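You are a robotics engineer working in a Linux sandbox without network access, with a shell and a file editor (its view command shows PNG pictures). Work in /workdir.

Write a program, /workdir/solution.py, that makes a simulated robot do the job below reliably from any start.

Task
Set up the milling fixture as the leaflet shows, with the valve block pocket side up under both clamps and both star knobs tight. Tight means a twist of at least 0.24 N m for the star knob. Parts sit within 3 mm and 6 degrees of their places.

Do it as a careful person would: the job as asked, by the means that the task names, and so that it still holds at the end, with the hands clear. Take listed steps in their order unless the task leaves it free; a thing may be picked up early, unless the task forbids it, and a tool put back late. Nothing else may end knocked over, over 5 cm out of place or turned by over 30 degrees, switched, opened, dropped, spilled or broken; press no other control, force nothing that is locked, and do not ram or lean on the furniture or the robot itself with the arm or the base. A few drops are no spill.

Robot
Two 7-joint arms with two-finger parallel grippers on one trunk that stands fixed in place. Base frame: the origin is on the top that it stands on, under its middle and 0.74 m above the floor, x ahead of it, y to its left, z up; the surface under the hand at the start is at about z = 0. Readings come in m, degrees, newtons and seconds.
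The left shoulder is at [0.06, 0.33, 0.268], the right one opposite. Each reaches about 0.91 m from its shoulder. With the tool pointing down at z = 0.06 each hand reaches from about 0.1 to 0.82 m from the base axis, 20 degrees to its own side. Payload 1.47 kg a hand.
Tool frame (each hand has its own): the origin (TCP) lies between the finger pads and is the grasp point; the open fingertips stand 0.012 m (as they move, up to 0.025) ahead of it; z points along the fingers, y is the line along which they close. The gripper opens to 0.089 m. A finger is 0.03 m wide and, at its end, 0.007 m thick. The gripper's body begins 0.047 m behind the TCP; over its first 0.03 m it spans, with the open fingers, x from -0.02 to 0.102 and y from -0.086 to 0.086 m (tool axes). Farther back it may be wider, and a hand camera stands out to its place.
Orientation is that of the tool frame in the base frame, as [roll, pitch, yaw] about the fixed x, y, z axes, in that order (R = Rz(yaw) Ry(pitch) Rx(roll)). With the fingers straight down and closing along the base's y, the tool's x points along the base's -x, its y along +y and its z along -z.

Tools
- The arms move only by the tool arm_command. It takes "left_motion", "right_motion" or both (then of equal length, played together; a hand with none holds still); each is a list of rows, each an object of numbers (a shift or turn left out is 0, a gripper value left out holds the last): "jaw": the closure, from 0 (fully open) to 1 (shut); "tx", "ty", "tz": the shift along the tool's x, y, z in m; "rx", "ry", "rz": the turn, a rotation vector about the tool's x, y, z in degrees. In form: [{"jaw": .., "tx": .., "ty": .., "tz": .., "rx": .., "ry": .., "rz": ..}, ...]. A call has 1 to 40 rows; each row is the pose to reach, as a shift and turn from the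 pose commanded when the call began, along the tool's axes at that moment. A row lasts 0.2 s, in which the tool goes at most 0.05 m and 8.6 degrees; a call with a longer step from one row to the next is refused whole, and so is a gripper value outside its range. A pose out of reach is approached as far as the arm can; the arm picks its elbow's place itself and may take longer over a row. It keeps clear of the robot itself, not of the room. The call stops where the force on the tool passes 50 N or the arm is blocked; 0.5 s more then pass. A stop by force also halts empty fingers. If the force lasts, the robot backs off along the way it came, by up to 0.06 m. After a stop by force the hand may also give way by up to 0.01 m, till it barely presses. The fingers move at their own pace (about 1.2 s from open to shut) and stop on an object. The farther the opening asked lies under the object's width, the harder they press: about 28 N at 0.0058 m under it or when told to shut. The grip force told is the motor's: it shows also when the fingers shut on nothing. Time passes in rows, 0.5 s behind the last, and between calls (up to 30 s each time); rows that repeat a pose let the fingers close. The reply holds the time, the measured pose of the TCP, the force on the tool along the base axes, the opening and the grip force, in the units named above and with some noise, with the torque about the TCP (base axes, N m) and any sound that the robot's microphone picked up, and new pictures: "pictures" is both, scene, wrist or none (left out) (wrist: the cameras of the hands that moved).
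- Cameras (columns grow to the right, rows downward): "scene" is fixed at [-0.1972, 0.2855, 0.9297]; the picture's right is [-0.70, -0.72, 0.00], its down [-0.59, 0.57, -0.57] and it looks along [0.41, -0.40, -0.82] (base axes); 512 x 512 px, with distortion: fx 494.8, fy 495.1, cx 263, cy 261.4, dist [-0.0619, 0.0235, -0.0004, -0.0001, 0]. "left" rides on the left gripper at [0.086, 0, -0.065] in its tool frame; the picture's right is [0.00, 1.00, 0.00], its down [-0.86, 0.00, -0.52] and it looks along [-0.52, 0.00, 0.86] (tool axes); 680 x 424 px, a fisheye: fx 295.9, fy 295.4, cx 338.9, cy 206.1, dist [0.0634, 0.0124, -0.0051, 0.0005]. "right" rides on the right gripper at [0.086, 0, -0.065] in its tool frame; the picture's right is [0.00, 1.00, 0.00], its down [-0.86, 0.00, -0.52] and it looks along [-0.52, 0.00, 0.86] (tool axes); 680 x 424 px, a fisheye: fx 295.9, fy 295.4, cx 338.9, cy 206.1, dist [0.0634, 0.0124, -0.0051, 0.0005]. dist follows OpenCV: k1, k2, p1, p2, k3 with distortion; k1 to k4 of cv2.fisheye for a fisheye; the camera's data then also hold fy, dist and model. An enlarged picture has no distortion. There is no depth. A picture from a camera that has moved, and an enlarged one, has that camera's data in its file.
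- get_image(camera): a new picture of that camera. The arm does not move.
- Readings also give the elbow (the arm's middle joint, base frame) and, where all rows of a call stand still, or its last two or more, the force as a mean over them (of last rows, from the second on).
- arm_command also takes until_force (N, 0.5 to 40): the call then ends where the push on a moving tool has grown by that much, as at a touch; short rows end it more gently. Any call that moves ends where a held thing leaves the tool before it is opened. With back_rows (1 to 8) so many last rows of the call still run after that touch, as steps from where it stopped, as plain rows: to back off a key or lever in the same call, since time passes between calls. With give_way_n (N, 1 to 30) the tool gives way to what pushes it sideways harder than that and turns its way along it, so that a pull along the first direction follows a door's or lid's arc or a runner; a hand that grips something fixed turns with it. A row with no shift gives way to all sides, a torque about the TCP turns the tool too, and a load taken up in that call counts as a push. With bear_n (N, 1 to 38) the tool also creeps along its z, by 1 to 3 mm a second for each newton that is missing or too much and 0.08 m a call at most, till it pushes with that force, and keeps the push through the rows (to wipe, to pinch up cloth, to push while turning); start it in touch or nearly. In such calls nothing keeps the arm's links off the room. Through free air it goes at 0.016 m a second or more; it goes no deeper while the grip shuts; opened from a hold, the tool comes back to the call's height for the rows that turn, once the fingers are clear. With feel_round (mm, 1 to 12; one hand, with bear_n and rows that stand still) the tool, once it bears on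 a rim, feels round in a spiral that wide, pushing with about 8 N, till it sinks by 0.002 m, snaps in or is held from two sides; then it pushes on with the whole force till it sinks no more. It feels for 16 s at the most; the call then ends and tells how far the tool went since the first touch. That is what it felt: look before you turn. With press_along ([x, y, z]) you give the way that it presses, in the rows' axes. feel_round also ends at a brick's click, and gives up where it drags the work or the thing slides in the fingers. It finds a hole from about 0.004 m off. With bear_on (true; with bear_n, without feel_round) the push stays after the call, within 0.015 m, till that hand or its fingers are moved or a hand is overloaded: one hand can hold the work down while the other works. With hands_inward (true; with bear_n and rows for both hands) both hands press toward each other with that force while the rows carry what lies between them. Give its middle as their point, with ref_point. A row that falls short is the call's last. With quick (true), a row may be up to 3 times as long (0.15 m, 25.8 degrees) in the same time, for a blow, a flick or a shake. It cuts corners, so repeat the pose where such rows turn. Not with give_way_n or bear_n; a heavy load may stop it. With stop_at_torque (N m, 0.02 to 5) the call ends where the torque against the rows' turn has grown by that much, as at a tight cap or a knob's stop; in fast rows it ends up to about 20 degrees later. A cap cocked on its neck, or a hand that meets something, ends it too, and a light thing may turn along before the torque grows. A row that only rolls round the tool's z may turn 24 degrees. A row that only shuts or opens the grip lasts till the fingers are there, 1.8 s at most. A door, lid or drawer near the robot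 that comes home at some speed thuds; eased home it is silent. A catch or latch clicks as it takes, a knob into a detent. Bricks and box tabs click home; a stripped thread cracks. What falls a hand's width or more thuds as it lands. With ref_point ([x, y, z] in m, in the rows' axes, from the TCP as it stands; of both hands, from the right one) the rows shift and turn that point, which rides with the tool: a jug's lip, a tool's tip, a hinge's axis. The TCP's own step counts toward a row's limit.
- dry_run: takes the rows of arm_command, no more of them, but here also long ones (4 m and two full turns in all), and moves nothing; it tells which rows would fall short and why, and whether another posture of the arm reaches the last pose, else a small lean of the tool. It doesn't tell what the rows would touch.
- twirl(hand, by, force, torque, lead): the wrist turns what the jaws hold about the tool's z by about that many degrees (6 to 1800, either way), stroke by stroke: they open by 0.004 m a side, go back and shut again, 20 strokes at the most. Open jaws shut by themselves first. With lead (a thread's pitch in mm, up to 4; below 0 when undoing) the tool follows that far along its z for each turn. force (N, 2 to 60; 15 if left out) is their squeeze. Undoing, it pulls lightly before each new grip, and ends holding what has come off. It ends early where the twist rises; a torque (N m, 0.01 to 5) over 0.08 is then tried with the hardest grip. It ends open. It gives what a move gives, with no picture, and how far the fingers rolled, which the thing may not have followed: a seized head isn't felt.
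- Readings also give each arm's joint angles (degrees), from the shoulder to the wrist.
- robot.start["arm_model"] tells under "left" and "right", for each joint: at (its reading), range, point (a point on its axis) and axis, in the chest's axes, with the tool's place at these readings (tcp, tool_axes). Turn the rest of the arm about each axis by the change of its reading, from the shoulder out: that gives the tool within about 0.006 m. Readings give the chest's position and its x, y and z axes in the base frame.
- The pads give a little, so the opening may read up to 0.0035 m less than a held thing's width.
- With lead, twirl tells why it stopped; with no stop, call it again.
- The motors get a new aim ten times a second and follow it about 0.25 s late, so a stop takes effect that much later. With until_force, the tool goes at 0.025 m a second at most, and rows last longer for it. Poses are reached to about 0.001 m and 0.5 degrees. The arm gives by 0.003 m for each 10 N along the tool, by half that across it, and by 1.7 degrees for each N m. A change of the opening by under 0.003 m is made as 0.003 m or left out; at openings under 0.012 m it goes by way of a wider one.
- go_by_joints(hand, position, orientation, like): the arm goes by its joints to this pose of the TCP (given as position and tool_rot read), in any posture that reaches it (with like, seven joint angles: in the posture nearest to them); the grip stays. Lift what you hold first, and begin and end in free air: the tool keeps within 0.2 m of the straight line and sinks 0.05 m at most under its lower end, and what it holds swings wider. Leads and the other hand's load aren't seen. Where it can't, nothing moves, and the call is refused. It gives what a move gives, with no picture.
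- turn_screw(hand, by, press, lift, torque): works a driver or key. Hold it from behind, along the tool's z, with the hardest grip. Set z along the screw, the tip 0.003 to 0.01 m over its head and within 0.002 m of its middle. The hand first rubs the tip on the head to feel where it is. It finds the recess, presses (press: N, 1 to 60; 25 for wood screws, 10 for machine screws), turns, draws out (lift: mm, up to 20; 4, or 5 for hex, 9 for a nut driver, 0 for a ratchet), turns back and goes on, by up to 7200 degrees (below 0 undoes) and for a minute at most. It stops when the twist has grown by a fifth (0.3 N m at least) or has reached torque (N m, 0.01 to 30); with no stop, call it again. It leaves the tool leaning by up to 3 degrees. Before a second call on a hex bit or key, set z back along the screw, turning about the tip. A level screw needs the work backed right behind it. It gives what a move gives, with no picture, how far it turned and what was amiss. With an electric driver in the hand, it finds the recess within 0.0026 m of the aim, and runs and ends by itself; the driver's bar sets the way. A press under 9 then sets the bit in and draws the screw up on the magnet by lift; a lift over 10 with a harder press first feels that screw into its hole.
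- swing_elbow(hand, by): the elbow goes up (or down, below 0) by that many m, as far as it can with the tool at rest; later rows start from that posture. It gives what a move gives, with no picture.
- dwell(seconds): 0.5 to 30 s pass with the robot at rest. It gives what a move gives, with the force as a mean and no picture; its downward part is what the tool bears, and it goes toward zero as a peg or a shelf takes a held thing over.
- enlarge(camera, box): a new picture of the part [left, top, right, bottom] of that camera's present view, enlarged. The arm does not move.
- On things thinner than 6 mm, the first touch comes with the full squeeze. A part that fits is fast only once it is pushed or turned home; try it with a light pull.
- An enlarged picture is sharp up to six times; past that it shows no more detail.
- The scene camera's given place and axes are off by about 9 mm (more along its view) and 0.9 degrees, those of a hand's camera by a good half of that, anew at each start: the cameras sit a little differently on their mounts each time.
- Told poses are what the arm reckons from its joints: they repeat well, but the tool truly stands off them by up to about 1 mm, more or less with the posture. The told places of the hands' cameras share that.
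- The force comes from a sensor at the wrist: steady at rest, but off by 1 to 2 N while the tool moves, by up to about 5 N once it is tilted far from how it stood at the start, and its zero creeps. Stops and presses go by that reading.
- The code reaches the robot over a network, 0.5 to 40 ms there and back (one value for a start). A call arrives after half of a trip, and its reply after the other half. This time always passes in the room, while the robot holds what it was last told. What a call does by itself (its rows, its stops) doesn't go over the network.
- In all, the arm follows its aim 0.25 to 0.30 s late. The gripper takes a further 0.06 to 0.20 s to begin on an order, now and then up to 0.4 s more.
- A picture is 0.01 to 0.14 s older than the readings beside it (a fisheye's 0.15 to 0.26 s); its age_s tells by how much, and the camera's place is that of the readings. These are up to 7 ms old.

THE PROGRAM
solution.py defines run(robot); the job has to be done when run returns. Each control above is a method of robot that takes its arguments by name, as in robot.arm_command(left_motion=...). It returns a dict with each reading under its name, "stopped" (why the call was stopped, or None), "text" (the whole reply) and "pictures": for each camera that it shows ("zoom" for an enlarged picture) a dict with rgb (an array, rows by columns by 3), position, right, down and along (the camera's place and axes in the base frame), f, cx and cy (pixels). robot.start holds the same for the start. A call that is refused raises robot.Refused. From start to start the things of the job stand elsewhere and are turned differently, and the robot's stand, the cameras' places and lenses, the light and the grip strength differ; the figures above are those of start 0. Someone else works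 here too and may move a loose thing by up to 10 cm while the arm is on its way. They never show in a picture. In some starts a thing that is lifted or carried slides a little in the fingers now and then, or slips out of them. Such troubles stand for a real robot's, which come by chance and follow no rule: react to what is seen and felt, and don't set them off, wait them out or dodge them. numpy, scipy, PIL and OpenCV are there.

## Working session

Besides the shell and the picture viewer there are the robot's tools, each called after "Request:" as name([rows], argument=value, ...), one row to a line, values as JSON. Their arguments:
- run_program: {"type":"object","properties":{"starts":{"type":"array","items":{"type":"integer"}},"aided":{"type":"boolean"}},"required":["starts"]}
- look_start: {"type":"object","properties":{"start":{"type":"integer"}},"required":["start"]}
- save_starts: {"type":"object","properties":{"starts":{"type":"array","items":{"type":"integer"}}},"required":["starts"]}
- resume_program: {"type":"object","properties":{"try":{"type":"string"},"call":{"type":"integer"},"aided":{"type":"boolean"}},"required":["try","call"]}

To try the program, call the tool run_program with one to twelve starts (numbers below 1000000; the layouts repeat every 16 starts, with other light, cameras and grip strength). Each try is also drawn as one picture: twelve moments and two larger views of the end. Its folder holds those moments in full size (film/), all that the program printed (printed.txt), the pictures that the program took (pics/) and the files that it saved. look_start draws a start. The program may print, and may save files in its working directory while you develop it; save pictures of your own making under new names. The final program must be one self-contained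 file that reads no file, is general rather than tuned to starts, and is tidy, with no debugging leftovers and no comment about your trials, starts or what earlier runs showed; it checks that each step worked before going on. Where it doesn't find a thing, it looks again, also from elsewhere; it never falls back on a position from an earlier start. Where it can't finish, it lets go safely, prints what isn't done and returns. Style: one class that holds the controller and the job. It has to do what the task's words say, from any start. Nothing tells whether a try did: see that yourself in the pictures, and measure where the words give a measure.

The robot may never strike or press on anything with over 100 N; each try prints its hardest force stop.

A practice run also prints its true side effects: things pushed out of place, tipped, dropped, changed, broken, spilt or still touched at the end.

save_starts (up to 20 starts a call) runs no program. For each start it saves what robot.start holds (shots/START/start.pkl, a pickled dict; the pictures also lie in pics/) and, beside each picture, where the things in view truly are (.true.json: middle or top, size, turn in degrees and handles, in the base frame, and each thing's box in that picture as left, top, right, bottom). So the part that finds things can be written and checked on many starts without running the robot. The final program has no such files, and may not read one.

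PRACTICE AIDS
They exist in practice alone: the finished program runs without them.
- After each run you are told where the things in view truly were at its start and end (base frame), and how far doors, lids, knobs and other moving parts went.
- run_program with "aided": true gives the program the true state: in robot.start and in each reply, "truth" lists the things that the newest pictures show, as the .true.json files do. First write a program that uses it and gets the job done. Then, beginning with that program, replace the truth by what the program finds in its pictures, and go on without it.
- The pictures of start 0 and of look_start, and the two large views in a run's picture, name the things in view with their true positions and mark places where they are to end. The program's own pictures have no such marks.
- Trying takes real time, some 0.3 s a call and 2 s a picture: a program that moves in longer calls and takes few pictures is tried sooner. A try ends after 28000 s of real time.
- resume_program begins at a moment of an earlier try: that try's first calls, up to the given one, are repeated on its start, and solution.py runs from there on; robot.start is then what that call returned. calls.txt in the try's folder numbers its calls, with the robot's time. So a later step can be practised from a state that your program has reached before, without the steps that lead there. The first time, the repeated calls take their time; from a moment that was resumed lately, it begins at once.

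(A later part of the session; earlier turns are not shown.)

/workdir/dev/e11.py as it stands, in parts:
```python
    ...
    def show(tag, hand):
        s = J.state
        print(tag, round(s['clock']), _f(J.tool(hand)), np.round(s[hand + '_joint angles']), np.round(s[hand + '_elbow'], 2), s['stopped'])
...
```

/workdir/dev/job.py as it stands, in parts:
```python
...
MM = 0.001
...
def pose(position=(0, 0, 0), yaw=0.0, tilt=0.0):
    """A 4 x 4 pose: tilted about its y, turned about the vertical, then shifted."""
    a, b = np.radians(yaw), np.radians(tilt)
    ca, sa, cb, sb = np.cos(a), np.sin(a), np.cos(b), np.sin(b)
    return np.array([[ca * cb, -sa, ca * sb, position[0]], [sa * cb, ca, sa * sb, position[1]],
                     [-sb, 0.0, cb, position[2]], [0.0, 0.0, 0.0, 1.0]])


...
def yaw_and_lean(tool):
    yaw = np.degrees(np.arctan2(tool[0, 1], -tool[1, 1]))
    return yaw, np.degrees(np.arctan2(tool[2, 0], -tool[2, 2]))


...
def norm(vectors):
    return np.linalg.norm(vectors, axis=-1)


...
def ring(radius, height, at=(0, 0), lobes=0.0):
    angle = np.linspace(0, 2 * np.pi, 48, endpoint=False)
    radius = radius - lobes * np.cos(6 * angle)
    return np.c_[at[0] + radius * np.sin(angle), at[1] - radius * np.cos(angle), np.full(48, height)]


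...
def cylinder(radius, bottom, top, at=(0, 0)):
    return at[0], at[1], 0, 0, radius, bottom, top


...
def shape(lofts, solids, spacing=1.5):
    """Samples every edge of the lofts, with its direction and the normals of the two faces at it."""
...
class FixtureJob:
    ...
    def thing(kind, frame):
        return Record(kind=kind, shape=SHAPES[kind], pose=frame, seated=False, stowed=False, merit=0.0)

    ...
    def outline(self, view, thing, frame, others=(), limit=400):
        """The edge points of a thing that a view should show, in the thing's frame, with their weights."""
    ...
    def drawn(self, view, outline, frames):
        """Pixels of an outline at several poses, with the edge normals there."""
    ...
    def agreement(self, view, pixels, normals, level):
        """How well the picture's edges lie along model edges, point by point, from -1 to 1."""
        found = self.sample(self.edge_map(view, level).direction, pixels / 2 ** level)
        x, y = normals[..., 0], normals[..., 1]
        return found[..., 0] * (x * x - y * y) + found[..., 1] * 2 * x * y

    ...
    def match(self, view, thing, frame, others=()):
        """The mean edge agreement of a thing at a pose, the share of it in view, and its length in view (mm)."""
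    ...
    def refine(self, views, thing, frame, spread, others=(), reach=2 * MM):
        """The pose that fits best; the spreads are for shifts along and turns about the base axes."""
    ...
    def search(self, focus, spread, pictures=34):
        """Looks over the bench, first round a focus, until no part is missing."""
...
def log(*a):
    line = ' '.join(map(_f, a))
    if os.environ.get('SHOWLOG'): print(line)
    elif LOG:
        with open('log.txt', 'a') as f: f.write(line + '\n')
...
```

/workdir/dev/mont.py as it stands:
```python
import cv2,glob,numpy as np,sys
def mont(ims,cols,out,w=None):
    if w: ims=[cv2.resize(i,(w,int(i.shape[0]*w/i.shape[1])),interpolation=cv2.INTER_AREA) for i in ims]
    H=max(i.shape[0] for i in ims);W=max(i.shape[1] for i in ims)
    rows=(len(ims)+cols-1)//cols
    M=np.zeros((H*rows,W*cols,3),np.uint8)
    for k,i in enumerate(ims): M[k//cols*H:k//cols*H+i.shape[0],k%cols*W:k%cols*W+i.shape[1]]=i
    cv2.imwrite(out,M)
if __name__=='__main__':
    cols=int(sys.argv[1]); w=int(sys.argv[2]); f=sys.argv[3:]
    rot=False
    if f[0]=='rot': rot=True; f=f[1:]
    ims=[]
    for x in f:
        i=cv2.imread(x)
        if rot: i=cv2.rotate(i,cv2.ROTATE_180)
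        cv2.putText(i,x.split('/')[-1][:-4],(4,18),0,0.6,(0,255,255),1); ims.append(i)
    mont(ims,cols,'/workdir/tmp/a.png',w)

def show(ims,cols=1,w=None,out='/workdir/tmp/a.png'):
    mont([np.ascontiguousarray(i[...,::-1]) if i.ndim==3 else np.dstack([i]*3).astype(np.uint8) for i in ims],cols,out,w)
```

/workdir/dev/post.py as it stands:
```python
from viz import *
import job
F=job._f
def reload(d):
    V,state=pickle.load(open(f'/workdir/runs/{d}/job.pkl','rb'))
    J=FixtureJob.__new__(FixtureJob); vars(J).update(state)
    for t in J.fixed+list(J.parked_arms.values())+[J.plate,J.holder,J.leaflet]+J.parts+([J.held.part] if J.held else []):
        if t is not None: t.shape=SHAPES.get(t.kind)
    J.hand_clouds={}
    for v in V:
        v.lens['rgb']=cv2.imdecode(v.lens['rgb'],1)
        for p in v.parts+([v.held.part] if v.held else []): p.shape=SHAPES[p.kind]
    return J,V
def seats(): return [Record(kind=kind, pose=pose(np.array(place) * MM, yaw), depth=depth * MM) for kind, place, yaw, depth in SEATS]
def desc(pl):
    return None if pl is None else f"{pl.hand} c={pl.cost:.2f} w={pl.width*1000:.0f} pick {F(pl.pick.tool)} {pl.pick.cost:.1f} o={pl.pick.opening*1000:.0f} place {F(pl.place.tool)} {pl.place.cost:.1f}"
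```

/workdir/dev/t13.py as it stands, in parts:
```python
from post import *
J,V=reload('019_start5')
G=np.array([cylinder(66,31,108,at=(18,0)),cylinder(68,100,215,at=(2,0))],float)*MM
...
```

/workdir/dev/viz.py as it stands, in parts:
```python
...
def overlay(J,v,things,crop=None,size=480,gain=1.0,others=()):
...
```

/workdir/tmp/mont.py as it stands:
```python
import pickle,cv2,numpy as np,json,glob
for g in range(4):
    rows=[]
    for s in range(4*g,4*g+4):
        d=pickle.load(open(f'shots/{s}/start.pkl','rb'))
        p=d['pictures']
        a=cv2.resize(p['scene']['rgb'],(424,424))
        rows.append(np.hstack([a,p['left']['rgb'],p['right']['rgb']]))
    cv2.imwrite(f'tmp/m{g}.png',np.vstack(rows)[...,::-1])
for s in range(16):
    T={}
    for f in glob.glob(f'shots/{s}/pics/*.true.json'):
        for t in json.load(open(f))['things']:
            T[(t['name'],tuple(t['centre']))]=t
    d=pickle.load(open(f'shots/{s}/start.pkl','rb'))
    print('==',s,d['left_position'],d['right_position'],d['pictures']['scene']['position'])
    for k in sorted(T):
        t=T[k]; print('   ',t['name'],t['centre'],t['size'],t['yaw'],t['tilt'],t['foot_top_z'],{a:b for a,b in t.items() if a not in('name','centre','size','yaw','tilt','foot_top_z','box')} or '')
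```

```bash
cd /workdir && grep -A3 ' knob <\|^[0-9.]* knob' runs/019_start0/log.txt | grep snap; ls runs/019_start0/s05*; python3 dev/mont.py 4 400 runs/019_start0/s05[2-9]*.jpg runs/019_start0/s06[0-3]*.jpg
```

```text
      [snap 52 ]
      [snap 55 ]
runs/019_start0/s050_seat.jpg
runs/019_start0/s051_seat.jpg
runs/019_start0/s052_hover.jpg
runs/019_start0/s053_hold.jpg
runs/019_start0/s054_seat.jpg
runs/019_start0/s055_hover.jpg
runs/019_start0/s056_hold.jpg
runs/019_start0/s057_seat.jpg
runs/019_start0/s058_hover.jpg
runs/019_start0/s059_hover.jpg
```

View /workdir/tmp/a.png

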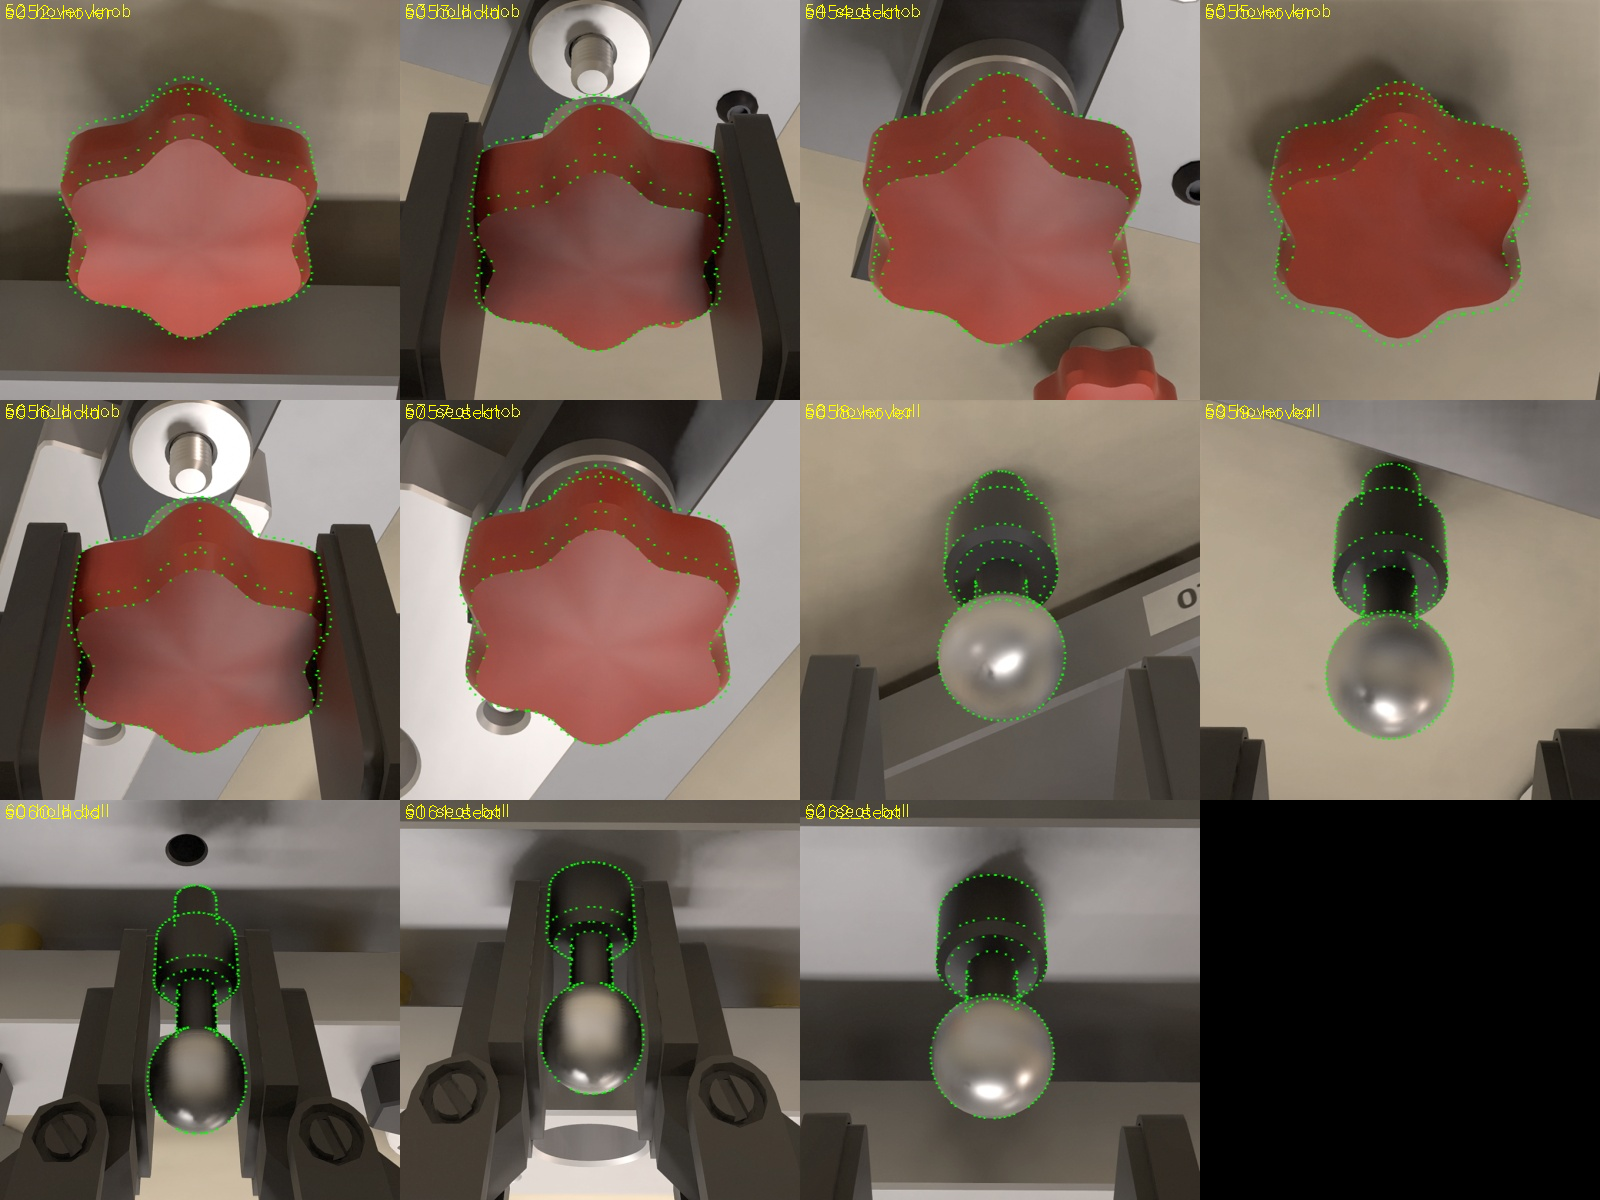

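```bash
cd /workdir && cat > dev/t14.py <<'EOF'
from post import *
import re
from scipy.optimize import minimize
items=[]
for d in ('019_start0','019_start5','019_start9'):
    J,V=reload(d)
    L=open(f'/workdir/runs/{d}/log.txt').read().split('\n')
    kind=None
    for i,l in enumerate(L):
        m=re.match(r'[\d.]+ (\w+( pin)?) <',l)
        if m: kind=m[1]
        if kind=='knob' and l.startswith('  hover'):
            k=int(re.search(r'view (\d+)',L[i-1])[1]); m=re.search(r'<\[\s*(\S+)\s+(\S+)\s+(\S+?)\s*\] yaw (\S+)',l)
            items.append([J,V[k],pose((float(m[1])*MM,float(m[2])*MM,0),float(m[4]))])
        if kind=='knob' and l.startswith('  seating'):
            k=int(re.search(r'view (\d+)',L[i-1])[1]); v=V[k]
            t=v.tool; s=min((J.plate.pose@pose((x*MM,0,.084)) for x in (84,-84)),key=lambda f:norm(f[:3,3]-t[:3,3]))
            items.append([J,v,pose(s[:3,3],yaw_and_lean(t)[0])])
print(len(items))
def knob(p):
    R,lo,zb,cb,ct,ht,top,hub=p
    return shape([np.array([ring(0.1, 0), ring(4.5, 0), ring(hub-.5, 0), ring(hub, 0.5), ring(hub, zb),
                             ring(R-cb, zb, lobes=lo), ring(R, zb+cb, lobes=lo), ring(R, top-ht, lobes=lo),
                             ring(R-ct, top, lobes=lo), ring(0.1, top)])],[cylinder(9, 0, 14), cylinder(17.5, 14, 28)])
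def th(J,p):
    t=J.thing('knob',None); t.shape=knob(p); return t
def repose(p):
    for it in items:
        J,v,f=it; it[2]=J.refine([v],th(J,p),f,(2,2,0.3,0,0,3),reach=1.5*MM)
def score(p,lev=1):
    t=th(items[0][0],p); out=[]
    for J,v,f in items:
        o=J.outline(v,t,f); px,n=J.drawn(v,o,[f])
        out.append((J.agreement(v,px,n,lev)[0]*o.weights).sum()/o.weights.sum())
    return np.array(out)
for p in (np.array([17.5,2,14,1,1,1,28,9.]),np.array([17.6,2.2,14,1.5,1.,1.5,28,9.])):
  for lev in (3,2,2,1,1):
    repose(p)
    r=minimize(lambda q:-score(q,lev).mean(),p,method='Nelder-Mead',options=dict(maxfev=250,initial_simplex=np.r_[[p],p+0.3*np.eye(8)]))
    p=r.x; print(p.round(2),score(p).round(2))
show([overlay(J,v,[Record(**{**vars(th(J,p)),'pose':f})],size=400) for J,v,f in items],4)
print([round(J.match(v,th(J,p),f).score,2) for J,v,f in items])
EOF
cd dev && python3 t14.py
```

```text
12
[17.76  1.86 14.43  2.18  1.46  0.76 26.72  9.08] [0.6  0.41 0.46 0.45 0.56 0.45 0.64 0.5  0.48 0.34 0.52 0.51]
[17.86  1.85 14.66  2.25  1.73  0.72 26.67  8.94] [0.73 0.64 0.65 0.7  0.67 0.65 0.68 0.68 0.64 0.67 0.71 0.56]
[17.89  1.84 14.67  2.5   1.77  0.72 26.68  8.84] [0.73 0.64 0.68 0.68 0.66 0.66 0.7  0.7  0.68 0.67 0.71 0.56]
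[17.87  1.87 14.75  2.57  1.88  0.69 26.79  8.64] [0.72 0.66 0.67 0.69 0.68 0.67 0.71 0.68 0.69 0.67 0.71 0.54]
[17.83  1.87 14.68  2.74  1.92  0.74 26.96  8.39] [0.71 0.66 0.67 0.69 0.67 0.67 0.71 0.67 0.69 0.66 0.72 0.57]
[17.42  1.76 14.72  2.39  1.61  2.53 28.28  8.14] [0.64 0.64 0.71 0.59 0.62 0.64 0.66 0.53 0.59 0.58 0.75 0.75]
[17.69  1.84 14.72  2.48  1.66  2.61 28.17  8.29] [0.73 0.81 0.8  0.84 0.79 0.82 0.76 0.82 0.66 0.79 0.84 0.85]
[17.69  1.85 14.78  2.43  1.67  2.89 28.16  8.63] [0.86 0.86 0.82 0.86 0.86 0.8  0.83 0.82 0.81 0.81 0.85 0.82]
[17.76  1.86 14.81  2.46  1.68  2.89 28.22  8.44] [0.88 0.87 0.82 0.86 0.87 0.83 0.86 0.82 0.83 0.82 0.86 0.83]
[17.76  1.86 14.78  2.59  1.73  2.89 28.29  8.39] [0.87 0.87 0.82 0.85 0.87 0.83 0.86 0.83 0.82 0.82 0.86 0.83]
[np.float64(0.9), np.float64(0.91), np.float64(0.85), np.float64(0.89), np.float64(0.9), np.float64(0.87), np.float64(0.88), np.float64(0.85), np.float64(0.86), np.float64(0.85), np.float64(0.89), np.float64(0.86)]
```

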